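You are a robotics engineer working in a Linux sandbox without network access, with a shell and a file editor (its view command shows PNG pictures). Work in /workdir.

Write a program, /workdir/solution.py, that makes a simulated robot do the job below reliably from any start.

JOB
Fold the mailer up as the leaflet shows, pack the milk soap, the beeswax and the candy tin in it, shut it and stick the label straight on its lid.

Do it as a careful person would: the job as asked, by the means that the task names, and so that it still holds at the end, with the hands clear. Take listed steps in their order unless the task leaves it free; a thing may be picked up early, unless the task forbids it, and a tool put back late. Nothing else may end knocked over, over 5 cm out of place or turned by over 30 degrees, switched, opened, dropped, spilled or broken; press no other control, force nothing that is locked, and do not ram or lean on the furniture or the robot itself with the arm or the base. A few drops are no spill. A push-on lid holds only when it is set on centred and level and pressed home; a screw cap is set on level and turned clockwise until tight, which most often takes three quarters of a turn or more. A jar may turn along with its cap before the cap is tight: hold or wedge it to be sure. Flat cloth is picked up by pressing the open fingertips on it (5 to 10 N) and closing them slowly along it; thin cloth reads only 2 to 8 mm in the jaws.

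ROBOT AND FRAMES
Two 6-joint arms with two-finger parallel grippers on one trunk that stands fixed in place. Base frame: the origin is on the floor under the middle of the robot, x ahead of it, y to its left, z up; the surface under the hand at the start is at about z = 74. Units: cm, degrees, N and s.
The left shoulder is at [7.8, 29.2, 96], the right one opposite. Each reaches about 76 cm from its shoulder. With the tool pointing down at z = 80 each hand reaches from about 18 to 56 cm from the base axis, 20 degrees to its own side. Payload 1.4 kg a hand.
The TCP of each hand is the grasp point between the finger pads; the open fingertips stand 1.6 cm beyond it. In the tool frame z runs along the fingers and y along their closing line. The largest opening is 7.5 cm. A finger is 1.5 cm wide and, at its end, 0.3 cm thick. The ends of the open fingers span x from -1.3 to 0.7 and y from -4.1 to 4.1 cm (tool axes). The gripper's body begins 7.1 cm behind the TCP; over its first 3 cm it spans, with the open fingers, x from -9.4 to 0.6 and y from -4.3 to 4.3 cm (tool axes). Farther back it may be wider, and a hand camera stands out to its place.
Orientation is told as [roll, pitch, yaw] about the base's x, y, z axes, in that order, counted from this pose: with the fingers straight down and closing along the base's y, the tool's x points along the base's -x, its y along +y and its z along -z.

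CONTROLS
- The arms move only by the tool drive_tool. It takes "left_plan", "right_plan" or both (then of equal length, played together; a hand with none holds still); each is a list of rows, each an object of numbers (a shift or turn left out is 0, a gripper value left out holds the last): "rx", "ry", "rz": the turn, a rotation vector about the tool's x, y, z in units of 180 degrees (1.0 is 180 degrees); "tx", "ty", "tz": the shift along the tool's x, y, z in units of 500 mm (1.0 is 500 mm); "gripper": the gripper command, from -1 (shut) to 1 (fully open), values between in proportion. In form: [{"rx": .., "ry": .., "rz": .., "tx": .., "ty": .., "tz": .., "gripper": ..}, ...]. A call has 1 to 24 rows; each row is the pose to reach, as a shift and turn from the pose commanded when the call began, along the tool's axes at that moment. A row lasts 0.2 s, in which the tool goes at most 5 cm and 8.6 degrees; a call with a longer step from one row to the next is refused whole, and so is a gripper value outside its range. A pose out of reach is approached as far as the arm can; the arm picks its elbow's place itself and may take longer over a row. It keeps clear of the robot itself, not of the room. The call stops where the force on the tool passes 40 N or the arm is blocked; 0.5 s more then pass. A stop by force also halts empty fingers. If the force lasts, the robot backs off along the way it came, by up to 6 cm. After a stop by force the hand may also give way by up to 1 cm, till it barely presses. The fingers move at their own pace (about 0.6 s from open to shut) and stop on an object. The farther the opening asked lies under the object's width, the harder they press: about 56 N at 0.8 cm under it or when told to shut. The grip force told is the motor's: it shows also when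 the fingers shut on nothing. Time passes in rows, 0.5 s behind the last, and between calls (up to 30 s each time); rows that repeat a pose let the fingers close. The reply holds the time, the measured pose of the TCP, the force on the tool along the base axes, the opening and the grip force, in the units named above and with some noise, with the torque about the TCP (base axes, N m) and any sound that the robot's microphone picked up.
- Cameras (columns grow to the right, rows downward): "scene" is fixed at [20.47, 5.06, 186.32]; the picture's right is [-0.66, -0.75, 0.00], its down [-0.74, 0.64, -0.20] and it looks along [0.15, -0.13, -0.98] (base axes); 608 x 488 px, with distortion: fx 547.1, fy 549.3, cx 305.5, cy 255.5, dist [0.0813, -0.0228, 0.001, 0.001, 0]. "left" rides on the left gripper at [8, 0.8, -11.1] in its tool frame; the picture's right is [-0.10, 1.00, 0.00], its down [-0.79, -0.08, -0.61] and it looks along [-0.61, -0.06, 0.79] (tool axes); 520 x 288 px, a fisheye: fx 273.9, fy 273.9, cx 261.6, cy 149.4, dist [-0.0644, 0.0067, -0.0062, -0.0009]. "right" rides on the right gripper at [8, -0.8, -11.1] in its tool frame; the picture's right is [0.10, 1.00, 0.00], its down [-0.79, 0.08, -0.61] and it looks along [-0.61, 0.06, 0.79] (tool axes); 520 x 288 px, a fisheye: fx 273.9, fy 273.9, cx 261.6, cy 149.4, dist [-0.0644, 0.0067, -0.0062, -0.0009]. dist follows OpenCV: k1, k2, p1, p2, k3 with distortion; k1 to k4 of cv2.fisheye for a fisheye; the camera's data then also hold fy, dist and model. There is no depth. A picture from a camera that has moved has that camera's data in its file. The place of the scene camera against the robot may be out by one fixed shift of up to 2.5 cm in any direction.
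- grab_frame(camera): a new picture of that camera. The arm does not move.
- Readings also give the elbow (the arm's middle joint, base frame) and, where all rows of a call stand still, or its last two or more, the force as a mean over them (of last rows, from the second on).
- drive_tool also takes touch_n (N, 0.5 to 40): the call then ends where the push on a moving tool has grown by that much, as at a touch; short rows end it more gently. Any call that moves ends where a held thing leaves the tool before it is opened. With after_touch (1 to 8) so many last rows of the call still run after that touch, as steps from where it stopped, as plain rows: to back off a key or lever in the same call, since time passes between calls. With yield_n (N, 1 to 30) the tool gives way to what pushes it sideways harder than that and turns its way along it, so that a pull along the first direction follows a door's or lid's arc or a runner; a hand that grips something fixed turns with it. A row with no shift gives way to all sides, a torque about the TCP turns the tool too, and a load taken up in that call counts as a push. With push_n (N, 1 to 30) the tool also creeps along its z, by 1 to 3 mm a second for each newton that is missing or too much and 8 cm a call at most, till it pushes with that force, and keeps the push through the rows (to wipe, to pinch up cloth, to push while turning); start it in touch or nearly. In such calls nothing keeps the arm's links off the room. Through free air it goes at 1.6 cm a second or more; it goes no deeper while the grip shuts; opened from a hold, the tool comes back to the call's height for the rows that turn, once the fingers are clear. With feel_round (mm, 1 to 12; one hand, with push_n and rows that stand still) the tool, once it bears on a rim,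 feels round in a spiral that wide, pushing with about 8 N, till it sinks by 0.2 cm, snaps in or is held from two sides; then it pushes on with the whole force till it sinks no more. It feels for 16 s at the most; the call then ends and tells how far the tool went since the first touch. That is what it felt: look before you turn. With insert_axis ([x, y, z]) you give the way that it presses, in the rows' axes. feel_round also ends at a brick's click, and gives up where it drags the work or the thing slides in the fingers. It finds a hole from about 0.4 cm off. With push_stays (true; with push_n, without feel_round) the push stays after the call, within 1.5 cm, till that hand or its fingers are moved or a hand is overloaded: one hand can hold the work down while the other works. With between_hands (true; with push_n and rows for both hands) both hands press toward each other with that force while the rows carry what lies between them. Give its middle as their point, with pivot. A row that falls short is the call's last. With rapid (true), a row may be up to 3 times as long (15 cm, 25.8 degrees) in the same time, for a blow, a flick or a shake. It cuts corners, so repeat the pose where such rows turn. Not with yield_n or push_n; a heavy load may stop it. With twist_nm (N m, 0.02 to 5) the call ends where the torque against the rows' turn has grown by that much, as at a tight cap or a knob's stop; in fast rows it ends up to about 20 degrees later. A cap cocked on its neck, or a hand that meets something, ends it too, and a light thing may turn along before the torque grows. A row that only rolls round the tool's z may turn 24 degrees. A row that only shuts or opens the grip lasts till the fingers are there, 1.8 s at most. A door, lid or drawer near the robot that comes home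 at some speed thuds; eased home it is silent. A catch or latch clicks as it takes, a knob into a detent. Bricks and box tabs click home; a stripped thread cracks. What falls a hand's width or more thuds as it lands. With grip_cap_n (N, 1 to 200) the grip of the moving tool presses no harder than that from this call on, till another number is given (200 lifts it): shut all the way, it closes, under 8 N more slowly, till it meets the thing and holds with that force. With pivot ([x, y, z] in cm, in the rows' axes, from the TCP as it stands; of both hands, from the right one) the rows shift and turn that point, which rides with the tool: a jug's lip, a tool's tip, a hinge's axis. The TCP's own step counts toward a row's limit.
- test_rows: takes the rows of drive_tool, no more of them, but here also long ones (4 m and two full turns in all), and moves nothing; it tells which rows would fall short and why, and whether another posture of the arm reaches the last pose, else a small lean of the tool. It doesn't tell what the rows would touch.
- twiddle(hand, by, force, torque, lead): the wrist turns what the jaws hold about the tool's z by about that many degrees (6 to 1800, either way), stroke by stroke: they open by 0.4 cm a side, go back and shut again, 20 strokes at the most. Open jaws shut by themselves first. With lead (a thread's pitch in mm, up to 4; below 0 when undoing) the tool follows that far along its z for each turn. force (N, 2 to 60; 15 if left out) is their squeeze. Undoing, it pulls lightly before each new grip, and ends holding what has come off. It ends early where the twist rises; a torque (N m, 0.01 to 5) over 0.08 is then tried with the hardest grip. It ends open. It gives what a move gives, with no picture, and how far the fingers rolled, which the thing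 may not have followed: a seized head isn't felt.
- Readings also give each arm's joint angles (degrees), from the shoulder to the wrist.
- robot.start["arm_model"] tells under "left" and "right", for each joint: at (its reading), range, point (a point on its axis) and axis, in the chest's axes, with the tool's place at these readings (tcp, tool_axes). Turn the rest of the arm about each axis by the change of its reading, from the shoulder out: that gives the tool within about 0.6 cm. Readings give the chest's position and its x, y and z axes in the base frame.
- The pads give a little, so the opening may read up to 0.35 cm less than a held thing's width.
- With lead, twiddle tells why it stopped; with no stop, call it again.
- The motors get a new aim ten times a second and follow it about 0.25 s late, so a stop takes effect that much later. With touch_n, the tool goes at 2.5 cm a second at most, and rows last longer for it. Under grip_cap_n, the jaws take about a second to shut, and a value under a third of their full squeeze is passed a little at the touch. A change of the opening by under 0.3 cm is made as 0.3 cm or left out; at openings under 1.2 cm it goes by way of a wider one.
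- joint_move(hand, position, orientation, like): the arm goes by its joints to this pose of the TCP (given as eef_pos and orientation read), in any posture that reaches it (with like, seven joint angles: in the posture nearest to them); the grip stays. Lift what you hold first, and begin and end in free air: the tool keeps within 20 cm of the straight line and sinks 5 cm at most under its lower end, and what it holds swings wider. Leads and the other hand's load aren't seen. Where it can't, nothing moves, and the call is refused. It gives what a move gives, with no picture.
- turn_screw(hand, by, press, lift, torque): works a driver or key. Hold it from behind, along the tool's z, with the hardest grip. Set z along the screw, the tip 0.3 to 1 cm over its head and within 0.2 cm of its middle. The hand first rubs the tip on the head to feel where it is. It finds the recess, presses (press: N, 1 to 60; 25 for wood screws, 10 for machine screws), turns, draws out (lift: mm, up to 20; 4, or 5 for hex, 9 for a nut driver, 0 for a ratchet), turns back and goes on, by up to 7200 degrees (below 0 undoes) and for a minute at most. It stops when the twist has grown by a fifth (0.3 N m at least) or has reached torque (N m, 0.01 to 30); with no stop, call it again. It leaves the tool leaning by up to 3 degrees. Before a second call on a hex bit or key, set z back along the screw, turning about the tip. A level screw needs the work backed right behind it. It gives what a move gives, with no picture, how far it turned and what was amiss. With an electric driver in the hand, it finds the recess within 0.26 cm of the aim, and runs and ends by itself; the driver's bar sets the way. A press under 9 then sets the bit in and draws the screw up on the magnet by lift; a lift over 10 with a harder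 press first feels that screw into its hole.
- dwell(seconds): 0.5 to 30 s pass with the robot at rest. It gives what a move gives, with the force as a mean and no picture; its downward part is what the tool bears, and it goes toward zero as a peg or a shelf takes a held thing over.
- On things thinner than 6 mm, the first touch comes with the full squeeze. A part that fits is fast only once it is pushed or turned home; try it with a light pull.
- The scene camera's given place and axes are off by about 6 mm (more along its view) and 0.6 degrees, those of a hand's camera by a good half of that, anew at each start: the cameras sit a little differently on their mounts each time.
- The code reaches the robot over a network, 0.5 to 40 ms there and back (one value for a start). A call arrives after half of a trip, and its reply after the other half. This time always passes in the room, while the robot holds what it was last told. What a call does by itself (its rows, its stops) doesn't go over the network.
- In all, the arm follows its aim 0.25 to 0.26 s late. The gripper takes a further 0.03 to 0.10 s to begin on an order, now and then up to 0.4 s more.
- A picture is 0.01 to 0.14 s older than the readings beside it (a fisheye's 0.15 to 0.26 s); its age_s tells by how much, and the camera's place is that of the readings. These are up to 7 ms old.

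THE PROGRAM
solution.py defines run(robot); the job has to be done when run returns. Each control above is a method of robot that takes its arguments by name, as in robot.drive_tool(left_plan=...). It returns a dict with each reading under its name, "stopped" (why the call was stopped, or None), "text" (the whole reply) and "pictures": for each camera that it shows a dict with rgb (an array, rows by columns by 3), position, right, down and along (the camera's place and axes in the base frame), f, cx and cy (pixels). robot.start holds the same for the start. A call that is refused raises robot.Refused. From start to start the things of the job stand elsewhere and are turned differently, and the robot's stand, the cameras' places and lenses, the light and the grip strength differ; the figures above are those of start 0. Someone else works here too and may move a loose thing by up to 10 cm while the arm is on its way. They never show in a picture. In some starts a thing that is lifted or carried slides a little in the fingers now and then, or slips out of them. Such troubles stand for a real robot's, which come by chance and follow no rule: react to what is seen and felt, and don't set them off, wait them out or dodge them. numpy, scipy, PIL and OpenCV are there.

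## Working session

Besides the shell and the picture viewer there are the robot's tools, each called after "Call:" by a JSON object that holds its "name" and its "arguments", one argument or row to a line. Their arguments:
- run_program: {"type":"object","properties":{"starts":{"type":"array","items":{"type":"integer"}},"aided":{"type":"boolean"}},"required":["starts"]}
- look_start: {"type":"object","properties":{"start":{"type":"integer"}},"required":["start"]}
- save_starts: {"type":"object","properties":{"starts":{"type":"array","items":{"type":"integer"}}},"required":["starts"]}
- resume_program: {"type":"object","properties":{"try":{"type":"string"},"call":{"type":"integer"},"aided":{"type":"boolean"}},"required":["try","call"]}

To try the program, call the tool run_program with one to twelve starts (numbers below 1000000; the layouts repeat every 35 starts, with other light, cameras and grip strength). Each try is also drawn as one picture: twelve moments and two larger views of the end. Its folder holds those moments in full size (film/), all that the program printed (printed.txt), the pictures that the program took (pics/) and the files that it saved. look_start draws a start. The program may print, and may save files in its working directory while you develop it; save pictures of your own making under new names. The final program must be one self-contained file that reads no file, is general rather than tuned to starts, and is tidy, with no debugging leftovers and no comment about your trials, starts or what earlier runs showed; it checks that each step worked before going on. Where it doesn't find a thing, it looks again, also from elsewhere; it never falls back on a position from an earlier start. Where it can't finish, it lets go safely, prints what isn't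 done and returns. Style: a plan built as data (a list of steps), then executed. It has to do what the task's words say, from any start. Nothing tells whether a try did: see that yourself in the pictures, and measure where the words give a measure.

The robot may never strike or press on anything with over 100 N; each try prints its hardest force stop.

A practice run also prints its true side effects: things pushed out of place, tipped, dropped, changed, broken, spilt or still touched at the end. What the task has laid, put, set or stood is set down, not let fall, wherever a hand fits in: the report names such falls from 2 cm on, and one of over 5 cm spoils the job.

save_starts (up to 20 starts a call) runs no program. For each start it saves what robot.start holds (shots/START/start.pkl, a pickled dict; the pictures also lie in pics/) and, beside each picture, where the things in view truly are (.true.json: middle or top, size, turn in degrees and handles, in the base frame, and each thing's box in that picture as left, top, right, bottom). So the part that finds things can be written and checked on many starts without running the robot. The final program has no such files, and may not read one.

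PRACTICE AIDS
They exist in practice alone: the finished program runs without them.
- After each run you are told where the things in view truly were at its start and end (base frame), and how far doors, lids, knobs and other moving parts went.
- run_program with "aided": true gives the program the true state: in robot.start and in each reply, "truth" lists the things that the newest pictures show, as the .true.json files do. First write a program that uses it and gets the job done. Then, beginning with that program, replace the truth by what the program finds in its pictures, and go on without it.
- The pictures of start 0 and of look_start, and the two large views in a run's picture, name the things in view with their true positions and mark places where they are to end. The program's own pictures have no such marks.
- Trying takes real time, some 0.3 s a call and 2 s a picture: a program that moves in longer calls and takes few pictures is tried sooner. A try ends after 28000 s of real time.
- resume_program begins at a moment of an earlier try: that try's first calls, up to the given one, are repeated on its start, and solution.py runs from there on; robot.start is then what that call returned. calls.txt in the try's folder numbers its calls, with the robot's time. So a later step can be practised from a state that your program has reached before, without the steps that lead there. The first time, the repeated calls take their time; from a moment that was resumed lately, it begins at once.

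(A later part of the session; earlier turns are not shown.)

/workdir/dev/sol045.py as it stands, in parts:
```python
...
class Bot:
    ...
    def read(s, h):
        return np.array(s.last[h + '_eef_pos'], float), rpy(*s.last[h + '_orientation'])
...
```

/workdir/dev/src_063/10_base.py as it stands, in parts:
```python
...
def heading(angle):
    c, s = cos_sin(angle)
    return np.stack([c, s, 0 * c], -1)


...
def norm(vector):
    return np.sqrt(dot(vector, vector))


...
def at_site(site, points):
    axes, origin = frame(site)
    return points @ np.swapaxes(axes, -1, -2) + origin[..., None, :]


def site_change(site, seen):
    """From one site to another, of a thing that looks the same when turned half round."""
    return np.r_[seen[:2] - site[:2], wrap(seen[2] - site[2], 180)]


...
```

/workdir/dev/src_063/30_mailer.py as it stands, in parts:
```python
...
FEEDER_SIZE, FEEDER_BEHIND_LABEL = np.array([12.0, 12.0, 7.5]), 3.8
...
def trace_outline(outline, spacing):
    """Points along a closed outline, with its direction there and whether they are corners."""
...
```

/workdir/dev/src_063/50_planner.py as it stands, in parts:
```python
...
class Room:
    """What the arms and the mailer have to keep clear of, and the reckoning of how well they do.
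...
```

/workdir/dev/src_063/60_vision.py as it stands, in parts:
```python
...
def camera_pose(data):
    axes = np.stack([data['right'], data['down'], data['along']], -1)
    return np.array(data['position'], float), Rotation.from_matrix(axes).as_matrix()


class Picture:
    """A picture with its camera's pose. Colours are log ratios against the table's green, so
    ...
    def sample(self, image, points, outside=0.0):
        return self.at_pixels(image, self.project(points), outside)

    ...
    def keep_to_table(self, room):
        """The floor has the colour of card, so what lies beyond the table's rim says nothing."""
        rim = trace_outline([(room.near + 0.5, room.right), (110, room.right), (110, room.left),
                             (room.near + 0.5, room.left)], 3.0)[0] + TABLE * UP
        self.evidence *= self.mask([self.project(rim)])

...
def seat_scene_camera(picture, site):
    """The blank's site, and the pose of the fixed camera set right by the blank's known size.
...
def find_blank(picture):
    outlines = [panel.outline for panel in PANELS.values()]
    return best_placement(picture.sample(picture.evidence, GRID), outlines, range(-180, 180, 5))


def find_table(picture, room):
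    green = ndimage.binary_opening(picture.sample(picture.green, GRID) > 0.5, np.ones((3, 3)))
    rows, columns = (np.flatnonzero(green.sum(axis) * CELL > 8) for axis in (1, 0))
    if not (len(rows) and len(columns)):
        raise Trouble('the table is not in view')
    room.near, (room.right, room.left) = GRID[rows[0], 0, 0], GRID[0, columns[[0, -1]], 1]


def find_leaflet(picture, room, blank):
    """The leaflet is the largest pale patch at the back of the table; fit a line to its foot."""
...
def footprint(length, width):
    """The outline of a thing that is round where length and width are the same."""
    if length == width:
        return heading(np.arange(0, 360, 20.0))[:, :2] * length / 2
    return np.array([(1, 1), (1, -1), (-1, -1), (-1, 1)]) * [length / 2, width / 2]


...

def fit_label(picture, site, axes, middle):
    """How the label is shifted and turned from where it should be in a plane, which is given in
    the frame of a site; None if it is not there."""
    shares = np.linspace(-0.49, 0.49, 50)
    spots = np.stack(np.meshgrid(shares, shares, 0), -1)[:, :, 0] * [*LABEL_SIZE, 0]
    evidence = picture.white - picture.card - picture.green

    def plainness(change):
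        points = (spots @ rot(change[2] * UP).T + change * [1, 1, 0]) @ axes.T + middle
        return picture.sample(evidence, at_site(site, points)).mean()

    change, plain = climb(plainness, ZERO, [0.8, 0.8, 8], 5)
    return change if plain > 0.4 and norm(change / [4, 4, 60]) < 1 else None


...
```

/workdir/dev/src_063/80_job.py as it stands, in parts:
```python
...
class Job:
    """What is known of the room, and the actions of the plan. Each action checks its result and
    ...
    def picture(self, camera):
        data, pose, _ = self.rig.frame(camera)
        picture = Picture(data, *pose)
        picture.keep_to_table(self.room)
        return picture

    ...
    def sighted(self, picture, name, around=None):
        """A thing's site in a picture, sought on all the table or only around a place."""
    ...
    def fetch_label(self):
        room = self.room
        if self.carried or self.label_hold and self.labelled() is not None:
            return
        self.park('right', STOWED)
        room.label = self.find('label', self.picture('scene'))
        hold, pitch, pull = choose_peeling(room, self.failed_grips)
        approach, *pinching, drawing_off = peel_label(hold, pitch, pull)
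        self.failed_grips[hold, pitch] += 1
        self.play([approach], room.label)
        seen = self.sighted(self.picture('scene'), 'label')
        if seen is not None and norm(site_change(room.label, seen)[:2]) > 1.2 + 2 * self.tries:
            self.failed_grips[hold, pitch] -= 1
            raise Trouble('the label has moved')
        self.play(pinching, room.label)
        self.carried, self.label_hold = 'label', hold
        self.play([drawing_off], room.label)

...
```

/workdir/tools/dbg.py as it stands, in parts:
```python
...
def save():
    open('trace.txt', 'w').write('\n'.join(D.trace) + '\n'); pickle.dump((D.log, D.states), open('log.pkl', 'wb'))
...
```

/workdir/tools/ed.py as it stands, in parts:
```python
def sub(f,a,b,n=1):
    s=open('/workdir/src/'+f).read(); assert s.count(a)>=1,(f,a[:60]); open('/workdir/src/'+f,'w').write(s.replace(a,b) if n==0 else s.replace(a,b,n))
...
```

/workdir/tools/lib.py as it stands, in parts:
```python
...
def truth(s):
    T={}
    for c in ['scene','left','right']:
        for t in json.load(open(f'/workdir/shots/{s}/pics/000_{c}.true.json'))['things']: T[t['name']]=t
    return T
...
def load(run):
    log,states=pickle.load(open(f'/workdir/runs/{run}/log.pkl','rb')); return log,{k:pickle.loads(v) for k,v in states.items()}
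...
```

```bash
cd /workdir; cat runs/063_start71/printed.txt | tail -20; tail -50 runs/063_start71/calls.txt | cut -c1-150; ls runs/063_start71/pics | tail -20; cat tools/lib.py
```

```text
Trouble in "peel the label off": the label has moved
Trouble in "peel the label off": the label has moved
Trouble in "peel the label off": the label has moved
Trouble in "peel the label off": the label has moved
Trouble in "peel the label off": the label has moved
Trouble in "peel the label off": the label has moved
Not done: peel the label off; lay the label on the lid; press the label down
532 1220.8 s grab_frame
533 1222.2 s drive_tool
534 1223.7 s drive_tool
535 1225.5 s drive_tool
536 1231.0 s drive_tool
537 1233.1 s drive_tool
538 1233.8 s joint_move
539 1234.6 s joint_move
540 1237.2 s drive_tool
541 1237.2 s grab_frame
542 1239.1 s drive_tool
543 1239.1 s grab_frame
544 1245.9 s drive_tool
545 1248.0 s drive_tool
546 1248.0 s grab_frame
547 1249.4 s drive_tool
548 1251.0 s drive_tool
549 1253.5 s drive_tool
550 1259.0 s drive_tool
551 1261.1 s drive_tool
552 1261.9 s joint_move
553 1262.6 s joint_move
554 1264.4 s drive_tool
555 1264.4 s grab_frame
556 1266.3 s drive_tool
557 1266.3 s grab_frame
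558 1273.2 s drive_tool
559 1275.3 s drive_tool
560 1275.3 s grab_frame
561 1276.9 s drive_tool
562 1278.4 s drive_tool
563 1280.2 s drive_tool
564 1285.7 s drive_tool
565 1287.9 s drive_tool
566 1288.6 s joint_move
567 1289.3 s joint_move
568 1292.0 s drive_tool
569 1292.0 s grab_frame
570 1293.9 s drive_tool
571 1293.9 s grab_frame
572 1301.0 s drive_tool
573 1303.2 s drive_tool
574 1303.2 s grab_frame
575 1304.6 s drive_tool
576 1306.1 s drive_tool
577 1309.2 s drive_tool
578 1314.8 s drive_tool
579 1316.9 s drive_tool
580 1317.6 s joint_move
581 1318.3 s joint_move
568_scene.json
568_scene.png
577_scene.json
577_scene.png
579_scene.json
579_scene.png
582_scene.json
582_scene.png
591_scene.json
591_scene.png
593_scene.json
593_scene.png
596_scene.json
596_scene.png
605_scene.json
605_scene.png
607_scene.json
607_scene.png
610_scene.json
610_scene.png
import pickle,glob,json,sys,time,os
for _f in sorted(glob.glob('/workdir/src/[0-9]*.py')): exec(compile(open(_f).read(),_f,'exec'))
np.set_printoptions(precision=2,suppress=True,linewidth=200)
EDGE=dict(enumerate([20.5,15,26.5,30,18,15.5,20.5,19.5,25.5,15.5,17.5,20.5,29,21,19,15.5,34.5,16,19.5,30.5,25,30,25.5,20.5,28.5,14.5,35.5,19.5,18.5,31,30,29.5,29.5,14,25]))
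RIGHT=dict(enumerate([-70,-70,-57,-66,-65,-60,-62,-66,-61,-72,-60,-66,-54,-56,-65,-63,-55,-62,-57,-61,-57,-71,-62,-60,-75,-72,-65,-60,-63,-76,-76,-75,-58,-55,-60]))
def truth(s):
    T={}
    for c in ['scene','left','right']:
        for t in json.load(open(f'/workdir/shots/{s}/pics/000_{c}.true.json'))['things']: T[t['name']]=t
    return T
def start(s): return pickle.load(open(f'/workdir/shots/{s}/start.pkl','rb'))
def tsite(t,d=90): return np.array([*t['centre'][:2],wrap(t['yaw']+d)])
def troom(s):
    r=Room(); d=start(s)['pictures']['scene']; P=Picture(d,*camera_pose(d)); find_table(P,r); find_leaflet(P,r,tsite(truth(s)['mailer'])); r.label=tsite(truth(s)['label']); return r
def reading(L,h):
    axes=Rotation.from_euler('xyz',L[h+'_orientation'],degrees=True).as_matrix()@LEVEL; return np.array(L[h+'_eef_pos'])+1.6*axes[:,2],axes
def seat(arm,h,s):
    S=start(s); tip,axes=reading(S,h); p,R=camera_pose(S['pictures'][h]); arm.seat,arm.seat_axes=(p-tip)@axes,axes.T@R
ERR=np.array([1,1.3,1.3,2.8,1,2.8,.8,.4,.4,.3,.6,.4,.2,.4,.3,.2,.1])
def randerr(r,seed):
    g=np.random.default_rng(seed)
    for h in HANDS: r.arms[h].error=g.normal(size=17)*ERR*(1 if h=='right' else .6); r.arms[h].error[10]-=.5
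    return r
def scene(s):
    d=start(s)['pictures']['scene']; P=Picture(d,*camera_pose(d)); r=Room(); find_table(P,r); P.keep_to_table(r)
    site,pose,n=seat_scene_camera(P,find_blank(P)[0]); P=Picture(d,*pose); find_table(P,r); find_leaflet(P,r,site); P.keep_to_table(r); T=tsite(truth(s)['mailer'])
    def tog(t):
        p=(np.r_[t[:2],74]-frame(T)[1])@frame(T)[0]; return np.r_[at_site(site,p[None])[0,:2],t[2]+wrap(site[2]-T[2])]
    return P,r,site,tog
def load(run):
    log,states=pickle.load(open(f'/workdir/runs/{run}/log.pkl','rb')); return log,{k:pickle.loads(v) for k,v in states.items()}
def room_of(S):
    r=Room(); vars(r).update(S['room'])
    if r.site is not None: r.place_mailer(r.site,r.angles)
    for h,a in r.arms.items(): a.error,a.seat,a.seat_axes=S['arms'][h]
    return r
def picture_of(run,e,pose=None):
    from PIL import Image
    n,cam,d=e['pic']; d=dict(d,rgb=np.array(Image.open(f'/workdir/runs/{run}/pics/{n:03d}_{cam}.png').convert('RGB')))
    return Picture(d,*(pose or e.get('pose') or e['state']['rig']['scene_pose']))
def ghull(r,h,g): a=r.arms[h]; return a.hull(a.posture(a.joints(g)[0]),g.width)
def pic_path(run,call):
    calls=[int(l.split()[0]) for l in open(f'/workdir/runs/{run}/calls.txt') if 'grab_frame' in l]
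    files=sorted((f for f in glob.glob(f'/workdir/runs/{run}/pics/*.png') if '/000_' not in f),key=lambda f:int(os.path.basename(f).split('_')[0]))
    return files[calls.index(call)-len(calls)]
def picture_of(run,e,pose=None):
    from PIL import Image
    n,cam,d=e['pic']; d=dict(d,rgb=np.array(Image.open(pic_path(run,n)).convert('RGB')))
    return Picture(d,*(pose or e.get('pose') or e['state']['rig']['scene_pose']))
```

```bash
cd /workdir; cat > /tmp/l71.py <<'E'
import sys; sys.path.insert(0,'/workdir/tools')
from lib import *
from PIL import Image
def pic(f,pose=None):
    d=json.load(open(f[:-4]+'.json')); d['rgb']=np.array(Image.open(f).convert('RGB')); return Picture(d,*(pose or camera_pose(d)))
run=sys.argv[1]
fs=sorted(glob.glob(f'runs/{run}/pics/*_scene.png'),key=lambda f:int(os.path.basename(f).split('_')[0]))
J=Job.__new__(Job); J.room=r=Room()
P=pic(fs[1]); find_table(P,r); P.keep_to_table(r); site,pose,n=seat_scene_camera(P,find_blank(P)[0]); P=pic(fs[1],pose); find_table(P,r); find_leaflet(P,r,site); r.site=site
l0=J.sighted(P,'label'); print(fs[1],l0)
for f in fs[-int(sys.argv[2]):]:
    P=pic(f,pose); P.keep_to_table(r); print(f[-14:],J.sighted(P,'label'),J.sighted(P,'label',l0))
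E
python3 /tmp/l71.py 063_start71 14; python3 /tmp/l71.py 063_start88 10
```

```text
runs/063_start71/pics/006_scene.png [ 37.2 -41.3  -0.5]
/551_scene.png [ 37.2 -41.3  -0.5] [ 37.2 -41.3  -0.5]
/554_scene.png [ 14.7 -38.3  98. ] [ 39.2 -42.5  72. ]
/563_scene.png [ 37.2 -41.3  -0.5] [ 37.2 -41.3  -0.5]
/565_scene.png [ 37.2 -41.3  -0.5] [ 37.2 -41.3  -0.5]
/568_scene.png [ 14.7 -38.3  98. ] [ 39.2 -42.5  72. ]
/577_scene.png [ 37.2 -41.3  -0.5] [ 37.2 -41.3  -0.5]
/579_scene.png [ 37.2 -41.3  -0.5] [ 37.2 -41.3  -0.5]
/582_scene.png [ 14.7 -38.3  98. ] [ 39.   -42.55  72.  ]
/591_scene.png [ 37.2 -41.3  -0.5] [ 37.2 -41.3  -0.5]
/593_scene.png [ 37.2 -41.3  -0.5] [ 37.2 -41.3  -0.5]
/596_scene.png [ 16.9 -38.7  71.5] [ 39.   -42.35  72.5 ]
/605_scene.png [ 37.2 -41.3  -0.5] [ 37.2 -41.3  -0.5]
/607_scene.png [ 37.2 -41.3  -0.5] [ 37.2 -41.3  -0.5]
/610_scene.png [ 16.9 -38.7  71.5] [ 39.   -42.45  74.  ]
runs/063_start88/pics/006_scene.png [ 33.4 -35.  -32.5]
/462_scene.png [ 33.35 -34.95 -33.  ] [ 33.35 -34.95 -33.  ]
/463_scene.png [ 33.4 -35.  -32.5] [ 33.4 -35.  -32.5]
/465_scene.png [ 33.4 -35.  -32.5] [ 33.4 -35.  -32.5]
/468_scene.png [26.8 58.6 38. ] [ 35.   -35.75  70.  ]
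/476_scene.png [ 33.4 -35.  -32.5] [ 33.4 -35.  -32.5]
/478_scene.png [ 33.45 -35.   -32.5 ] [ 33.45 -35.   -32.5 ]
/481_scene.png [ 35.2 -35.7  70. ] [ 35.2 -35.7  70. ]
/487_scene.png [ 25.2 -11.3 -38. ] [ 21.5 -28.6 -91. ]
/501_scene.png [26.6 58.5 35.5] None
/513_scene.png [26.6 58.5 35.5] None
```

View /workdir/runs/063_start71/pics/610_scene.png

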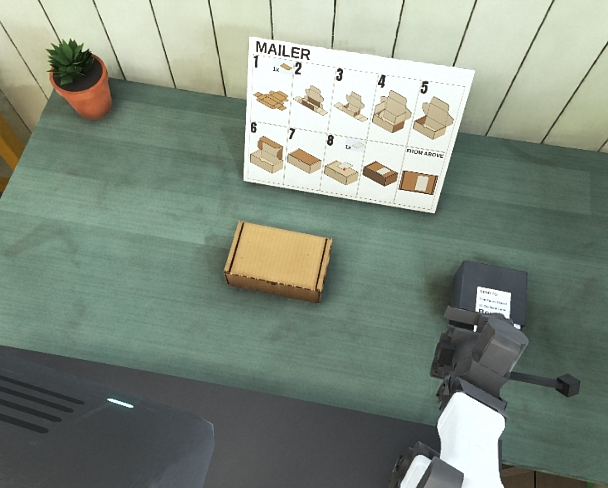

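```bash
cd /workdir; grep -n "FEEDER\|LABEL_SIZE" src/*.py; cat tools/ed.py; python3 - <<'E'
import sys; sys.path.insert(0,'/workdir/tools')
from lib import *
for s in (1,18,3):
    T=truth(s)
    for k,t in T.items():
        if 'label' in k or 'feed' in k or 'print' in k: print(s,k,{a:b for a,b in t.items() if a!='box'})
E
grep -l "label has moved" runs/*/printed.txt
```

```text
src/30_mailer.py:13:LABEL_SIZE = (9.0, 6.0)
src/30_mailer.py:14:FEEDER_SIZE, FEEDER_BEHIND_LABEL = np.array([12.0, 12.0, 7.5]), 3.8
src/40_scripts.py:578:        edge = np.array([-1.5, 0, FEEDER_SIZE[2] + 0.2]) - 3 * rot(bent * Y) @ X
src/40_scripts.py:596:    axes, half = rot((pitch + LABEL_SAG) * Y), LABEL_SIZE[0] / 2
src/50_planner.py:100:        feeder = self.label + np.r_[heading(self.label[2])[:2] * (FEEDER_BEHIND_LABEL - 1.2), 0]
src/50_planner.py:101:        return np.minimum(distance, block_distance(points, feeder, FEEDER_SIZE + 2.4 * X))
src/60_vision.py:336:    top, outline = GRID + FEEDER_SIZE[2] * UP, footprint(*LABEL_SIZE)
src/60_vision.py:344:    site = fit_face(picture, evidence, outline, [FEEDER_SIZE[2]], site)
src/60_vision.py:345:    ends = at_site(site, np.array([[(k * 7, y, FEEDER_SIZE[2]) for y in range(-4, 5)]
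src/60_vision.py:355:    spots = np.stack(np.meshgrid(shares, shares, 0), -1)[:, :, 0] * [*LABEL_SIZE, 0]
def sub(f,a,b,n=1):
    s=open('/workdir/src/'+f).read(); assert s.count(a)>=1,(f,a[:60]); open('/workdir/src/'+f,'w').write(s.replace(a,b) if n==0 else s.replace(a,b,n))
def between(f,a,b,new):
    s=open('/workdir/src/'+f).read(); i=s.index(a); j=s.index(b,i) if b else len(s); open('/workdir/src/'+f,'w').write(s[:i]+new+s[j:])
S,P,V,R,J,M='40_scripts.py','50_planner.py','60_vision.py','70_robot.py','80_job.py','30_mailer.py'
1 label {'name': 'label', 'centre': [39.0, -42.4, 81.5], 'size': [6.0, 9.0, 0.0], 'yaw': -92.0, 'tilt': 0, 'foot_top_z': [81.4, 81.6]}
18 label {'name': 'label', 'centre': [34.4, -35.5, 81.5], 'size': [6.0, 9.0, 0.0], 'yaw': -123.0, 'tilt': 0, 'foot_top_z': [81.4, 81.6]}
18 label feeder {'name': 'label feeder', 'centre': [37.6, -37.6, 77.7], 'size': [12.0, 11.8, 7.5], 'yaw': -123.0, 'tilt': 0, 'foot_top_z': [74.0, 81.5]}
3 label {'name': 'label', 'centre': [43.3, -34.2, 81.5], 'size': [6.0, 9.0, 0.0], 'yaw': -103.0, 'tilt': 0, 'foot_top_z': [81.4, 81.6]}
runs/058_start0/printed.txt
runs/060_start11/printed.txt
runs/060_start15/printed.txt
runs/063_start71/printed.txt
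runs/063_start88/printed.txt
```

```bash
cd /workdir; cat runs/063_start78/printed.txt; cat runs/063_start79/printed.txt; cat runs/063_start96/printed.txt; cat runs/063_start72/printed.txt; cat runs/063_start88/printed.txt; ls runs/063_start78
```

```text
Trouble in "turn the blank across the table": the mailer does not get to its place
The label lies 0.2 cm off the middle of the lid, turned by 0 degrees.
The mailer is folded, packed, shut and labelled.
Trouble in "pack the beeswax": the left hand is 0.0 cm open
The label lies 0.2 cm off the middle of the lid, turned by 0 degrees.
The mailer is folded, packed, shut and labelled.
Trouble in "turn the blank across the table": the left hand is 0.0 cm open
Trouble in "pack the milk soap": the left hand is 0.0 cm open
The label lies 0.2 cm off the middle of the lid, turned by 0 degrees.
The mailer is folded, packed, shut and labelled.
Trouble in "pack the candy tin": the candy tin has moved
The label lies 0.3 cm off the middle of the lid, turned by 0 degrees.
The mailer is folded, packed, shut and labelled.
Trouble in "peel the label off": the label has moved
Backing off the right hand: right hand out of reach, approached as far as the arm can: row 4 (row 4: the arm would meet the robot's body; short by 0.6 cm and 0.0 degrees)
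The label lies 0.3 cm off the middle of the lid, turned by 0 degrees.
The mailer is folded, packed, shut and labelled.
calls.txt
film
film.png
pics
printed.txt
solution.py
```

```bash
cd /workdir; for r in 058_start0 060_start11 060_start15; do grep -n -i "trouble\|label" runs/$r/printed.txt | cut -c1-160| tail -8; done; sed -n 555,625p src/40_scripts.py
```

```text
1:Trouble in "peel the label off": the label has moved
2: 985 #462 TROUBLE the label has moved | M[43.4 -4.4 -3. ] t0 Lw 88 lid 91 Rw 89 tuck 88
3:The label lies 0.3 cm off the middle of the lid, turned by 0 degrees.
4:The mailer is folded, packed, shut and labelled.
5:1090 #509 END M[43.3 -4.5 -3. ] t0 Lw 88 lid 92 Rw 89 tuck 88 milk soap inM [ 0.  -4.6  1.3] yaw 1 tilt 0 beeswax inM [-0.   6.1  1.1] yaw -6 tilt 0 candy tin
1:Trouble in "peel": right hand out of reach, approached as far as the arm can: row 11 (row 11: the arm would meet the robot's body; short by 0.6 cm and 0.0 deg
2: 142 #79 TROUBLE right hand out of reach, approached as far as the arm can: row 11 (row 11: the arm would meet the robot's body; short by 0.6 cm and 0.0 degre
4:Trouble in "peel": the label has moved
5: 177 #100 TROUBLE the label has moved | M[38.1 -0.4 65. ] t0 
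7: 186 #106 END M[38.1 -0.4 65. ] t0  milk soap inM [45.2  7.   1. ] yaw -50 tilt 0 beeswax inM [34.6 13.4  0.8] yaw -41 tilt 0 candy tin inM [ 34.  -14.    0.9
1:Trouble in "peel": the label has moved
2: 129 #72 TROUBLE the label has moved | M[ 27.  -1. -13.] t0 
3:Trouble in "peel": right hand out of reach, approached as far as the arm can: row 9 (row 9: the arm would meet the robot's body; short by 0.8 cm and 0.0 degre
4: 167 #94 TROUBLE right hand out of reach, approached as far as the arm can: row 9 (row 9: the arm would meet the robot's body; short by 0.8 cm and 0.0 degrees
7: 176 #100 END M[ 27.  -1. -13.] t0  milk soap inM [ 1.1 37.   1. ] yaw -58 tilt 0 beeswax inM [15.1 26.2  0.8] yaw 76 tilt 0 candy tin inM [ 3.9 52.4  0.9] ya
            move('right', *[hook(angle, 0.3, push=1.5) for angle in np.linspace(lid, 43, 5)],
                 step=0.8, hold=3),
            move('right', hook(45, 1.2), hook(45, 1.2, 6), step=1.2), Folded({'lid': 40}),
            move('left', on_wall, shifted(on_wall, 2 * (UP + Y)))]


# How the right hand holds the label: turned by `yaw` in its plane, the camera to one `side`.
LabelHold = namedtuple('LabelHold', 'yaw side')
PINCH_DEPTH, LABEL_SAG = 1.5, 7


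def label_grip(hold, point, pitch, width=0.0):
    """The lower pad under a point near the free end of a label that slopes down along x."""
    slope, s = rot(pitch * Y), cos_sin(hold.yaw)[1]
    goal = pointing(point + slope @ [-0.6 * abs(s), -1.6 * s, 0], slope @ heading(hold.yaw),
                    slope @ heading(hold.yaw + 90 * hold.side), width)
    return goal._replace(offset=-hold.side * width / 2 * Y)


def peel_label(hold, pitch, pull):
    """In the frame of the label on its feeder: bend its overhanging end up with the lower pad
    till it lies in line with the fingers, pinch it and draw it off."""
    def grip(bent, width=0.0, below=0.0, back=0.0):
        edge = np.array([-1.5, 0, FEEDER_SIZE[2] + 0.2]) - 3 * rot(bent * Y) @ X
        goal = label_grip(hold, edge + rot(pitch * Y) @ [PINCH_DEPTH, 0, -below], pitch, width)
        return shifted(goal, -back * goal.axes[:, 2])

    off = ((0, 1), (0.5, 1.8), (0.5 + 0.3 * pull, 2.8), (0.5 + pull, 4.5), (0.5 + pull, 8))
    return [Travel('right', grip(0, 7, 0, 6)),
            move('right', grip(0, 7, 1.8, 3.5), grip(0, 7, 1.8), step=1, hold=1),
            move('right', grip(0, 4), grip(pitch / 2, 2.8), grip(pitch, 1.4), step=0.5, hold=2),
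            move('right', grip(pitch), hold=4, grip_cap_n=200),
            move('right', *[shifted(grip(pitch), z * UP - x * X) for x, z in off], step=1)]


def dab(x, y, z=0.0, width=0.0):
    return leaning([x, y, LID_TOP + z], -90, 36, width)


def label_over_lid(pitch, height):
    """Where the label is pinched, and its axes and middle, when its far end is this high."""
    axes, half = rot((pitch + LABEL_SAG) * Y), LABEL_SIZE[0] / 2
    middle = np.array([half - 0.5, 0, LID_TOP + height]) - half * axes[:, 0]
    return middle - (half - PINCH_DEPTH) * axes[:, 0], axes, middle


def lay_label(hold, pitch):
    """Set the label's far end on the lid, lay it down, hold it there and slide the fingers off."""
    def over(height):
        return label_grip(hold, label_over_lid(pitch, height)[0], pitch)

    laid, opened = (label_grip(hold, np.array([-3.1, 0, LID_TOP + 1]), pitch, width)
                    for width in (0.0, 1.3))
    return [Travel('right', over(3)), move('right', over(0), over(-1.1), laid, step=0.7, hold=1),
            Travel('left', dab(3, 0, 3)), *press('left', dab(3, 0), -6 * UP, 3),
            move('right', opened, hold=3), move('right', shifted(opened, -4.5 * X), step=0.6),
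            move('right', shifted(opened, 4 * UP - 6 * X)), Travel('right', None),
            move('left', dab(3, 0), dab(3, 0, 2))]


def press_label():
    script = [Travel('left', dab(2, 0, 2.5, 3.4))]
    for x, y in product((2, -2), (-2.2, 0, 2.2)):
        on, over = dab(x, y, 0, 3.4), dab(x, y, 1.3, 3.4)
        script.append(move('left', over, on, pushing(on, -10 * UP), on, over, step=0.8))
    return script + [move('left', dab(-2, 2.2, 4, 3.4))]
```

```bash
cd /workdir; python3 - <<'E'
from PIL import Image
import glob,os
ims=[]
for s in (70,71,72,73,74,76,78,79,88,91,92,96):
    fs=sorted(glob.glob(f'runs/063_start{s}/pics/*_scene.png'),key=lambda f:int(os.path.basename(f).split('_')[0]))
    ims.append(Image.open(fs[-1]).convert('RGB').resize((456,366)))
W=Image.new('RGB',(456*4,366*3))
for i,m in enumerate(ims): W.paste(m,(456*(i%4),366*(i//4)))
W.save('/tmp/ends063.png')
E
```

```text
(no output)
```

View /tmp/ends063.png

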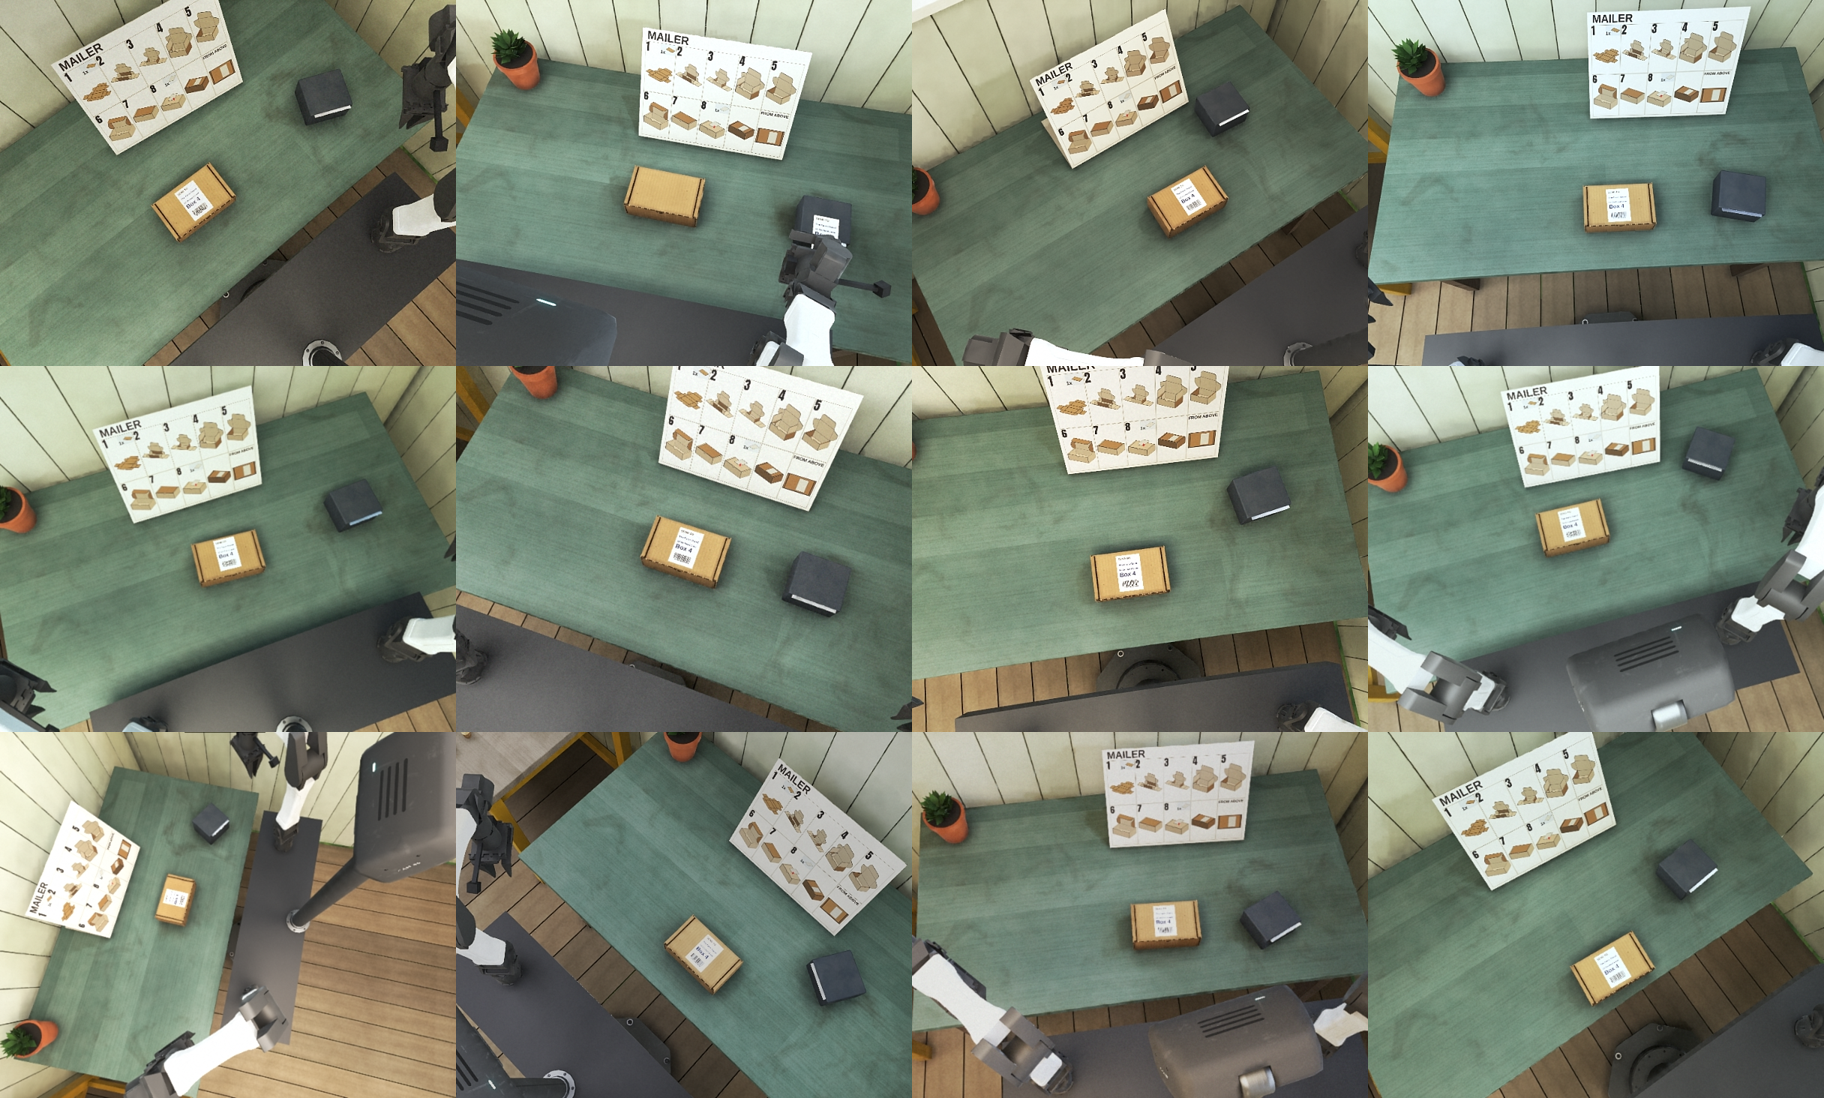

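```bash
cd /workdir; python3 - <<'E'
exec(open('/workdir/tools/ed.py').read())
sub(V,'''def fit_label(picture''','''def feeder_has_moved(picture, label):
    """A hand may hide the label, but the table shows where its feeder no longer stands."""
    rim = trace_outline(footprint(*FEEDER_SIZE[:2] - [1.8, 2]), 0.5)[0]
    top = rim + [FEEDER_BEHIND_LABEL, 0, FEEDER_SIZE[2]]
    return picture.sample(picture.green, at_site(label, top)).mean() > 0.08


def fit_label(picture''')
sub(J,'''        seen = self.sighted(self.picture('scene'), 'label')
        if seen is not None and norm(site_change(room.label, seen)[:2]) > 1.2 + 2 * self.tries:
''','''        if self.tries < 2 and feeder_has_moved(self.picture('scene'), room.label):
''')
E
cat > /tmp/l72.py <<'E'
import sys; sys.path.insert(0,'/workdir/tools')
from lib import *
from PIL import Image
def pic(f,pose=None):
    d=json.load(open(f[:-4]+'.json')); d['rgb']=np.array(Image.open(f).convert('RGB')); return Picture(d,*(pose or camera_pose(d)))
def share(picture,label):
    rim = trace_outline(footprint(*FEEDER_SIZE[:2] - [1.8, 2]), 0.5)[0]
    top = rim + [FEEDER_BEHIND_LABEL, 0, FEEDER_SIZE[2]]
    return picture.sample(picture.green, at_site(label, top)).mean()
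for run in sorted(glob.glob('runs/06[23]_*')):
    fs=sorted(glob.glob(f'{run}/pics/*_scene.png'),key=lambda f:int(os.path.basename(f).split('_')[0]))
    J=Job.__new__(Job); J.room=r=Room()
    try:
        P=pic(fs[1]); find_table(P,r); P.keep_to_table(r); site,pose,n=seat_scene_camera(P,find_blank(P)[0]); P=pic(fs[1],pose); find_table(P,r); find_leaflet(P,r,site); r.site=site
    except Exception as e: print(run,e); continue
    l0=J.sighted(P,'label')
    if l0 is None: print(run,'none'); continue
    Ps=[pic(f,pose) for f in fs[-6:]]
    A=Ps[-4]
    print(run[5:],'still',np.array([share(P,l0) for P in Ps]),'shifted',[int(sum(share(A,l0+d*heading(a))>0.08 for a in range(0,360,45))) for d in (1,2,3,5,9)])
E
python3 /tmp/l72.py
```

```text
Traceback (most recent call last):
  File "/tmp/l72.py", line 20, in <module>
    print(run[5:],'still',np.array([share(P,l0) for P in Ps]),'shifted',[int(sum(share(A,l0+d*heading(a))>0.08 for a in range(0,360,45))) for d in (1,2,3,5,9)])
                                    ~~~~~^^^^^^
  File "/tmp/l72.py", line 9, in share
    return picture.sample(picture.green, at_site(label, top)).mean()
           ~~~~~~~~~~~~~~^^^^^^^^^^^^^^^^^^^^^^^^^^^^^^^^^^^^
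  File "/workdir/src/60_vision.py", line 91, in sample
    return self.at_pixels(image, self.project(points), outside)
           ~~~~~~~~~~~~~~^^^^^^^^^^^^^^^^^^^^^^^^^^^^^^^^^^^^^^
  File "/workdir/src/60_vision.py", line 87, in at_pixels
    return cv2.remap(image.astype(np.float32, copy=False), pixels.astype(np.float32), None,
           ~~~~~~~~~^^^^^^^^^^^^^^^^^^^^^^^^^^^^^^^^^^^^^^^^^^^^^^^^^^^^^^^^^^^^^^^^^^^^^^^
cv2.error: OpenCV(4.12.0) /io/opencv/modules/imgproc/src/imgwarp.cpp:1821: error: (-215:Assertion failed) ((map1.type() == CV_32FC2 || map1.type() == CV_16SC2) && map2.empty()) || (map1.type() == CV_32FC1 && map2.type() == CV_32FC1) in function 'remap'
```

```bash
cd /workdir; sed -i 's/at_site(label, top)).mean()/at_site(label, top)[None]).mean()/' src/60_vision.py /tmp/l72.py; python3 /tmp/l72.py
```

```text
062_start40 still [0. 0. 0. 0. 0. 0.] shifted [5, 6, 7, 8, 8]
062_start45 still [0. 0. 0. 0. 0. 0.] shifted [4, 6, 8, 8, 8]
062_start46 still [0. 0. 0. 0. 0. 0.] shifted [5, 6, 7, 8, 8]
062_start47 still [0. 0. 0. 0. 0. 0.] shifted [4, 6, 7, 8, 8]
062_start48 still [0. 0. 0. 0. 0. 0.] shifted [5, 7, 8, 8, 8]
062_start49 still [0. 0. 0. 0. 0. 0.] shifted [4, 7, 8, 8, 8]
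062_start50 still [0. 0. 0. 0. 0. 0.] shifted [4, 5, 6, 8, 7]
062_start51 still [0.01 0.   0.   0.   0.   0.  ] shifted [5, 6, 7, 8, 8]
062_start52 still [0. 0. 0. 0. 0. 0.] shifted [5, 7, 8, 8, 8]
062_start54 still [0.   0.   0.   0.   0.   0.01] shifted [5, 7, 8, 8, 8]
062_start55 still [0. 0. 0. 0. 0. 0.] shifted [5, 7, 8, 8, 8]
062_start58 still [0. 0. 0. 0. 0. 0.] shifted [5, 7, 7, 8, 8]
063_start70 still [0. 0. 0. 0. 0. 0.] shifted [4, 6, 6, 8, 8]
063_start71 still [0. 0. 0. 0. 0. 0.] shifted [4, 6, 6, 7, 8]
063_start72 still [0. 0. 0. 0. 0. 0.] shifted [5, 5, 7, 8, 8]
063_start73 still [0. 0. 0. 0. 0. 0.] shifted [5, 6, 7, 8, 8]
063_start74 still [0. 0. 0. 0. 0. 0.] shifted [5, 6, 7, 8, 8]
063_start76 still [0. 0. 0. 0. 0. 0.] shifted [4, 6, 7, 8, 8]
063_start78 still [0. 0. 0. 0. 0. 0.] shifted [4, 6, 8, 8, 8]
063_start79 still [0. 0. 0. 0. 0. 0.] shifted [5, 7, 7, 8, 8]
063_start88 still [0. 0. 0. 0. 0. 0.] shifted [4, 6, 6, 8, 8]
063_start91 still [0. 0. 0. 0. 0. 0.] shifted [5, 6, 8, 8, 8]
063_start92 still [0. 0. 0. 0. 0. 0.] shifted [4, 7, 7, 8, 8]
063_start96 still [0. 0. 0. 0. 0. 0.] shifted [4, 7, 7, 8, 8]
```

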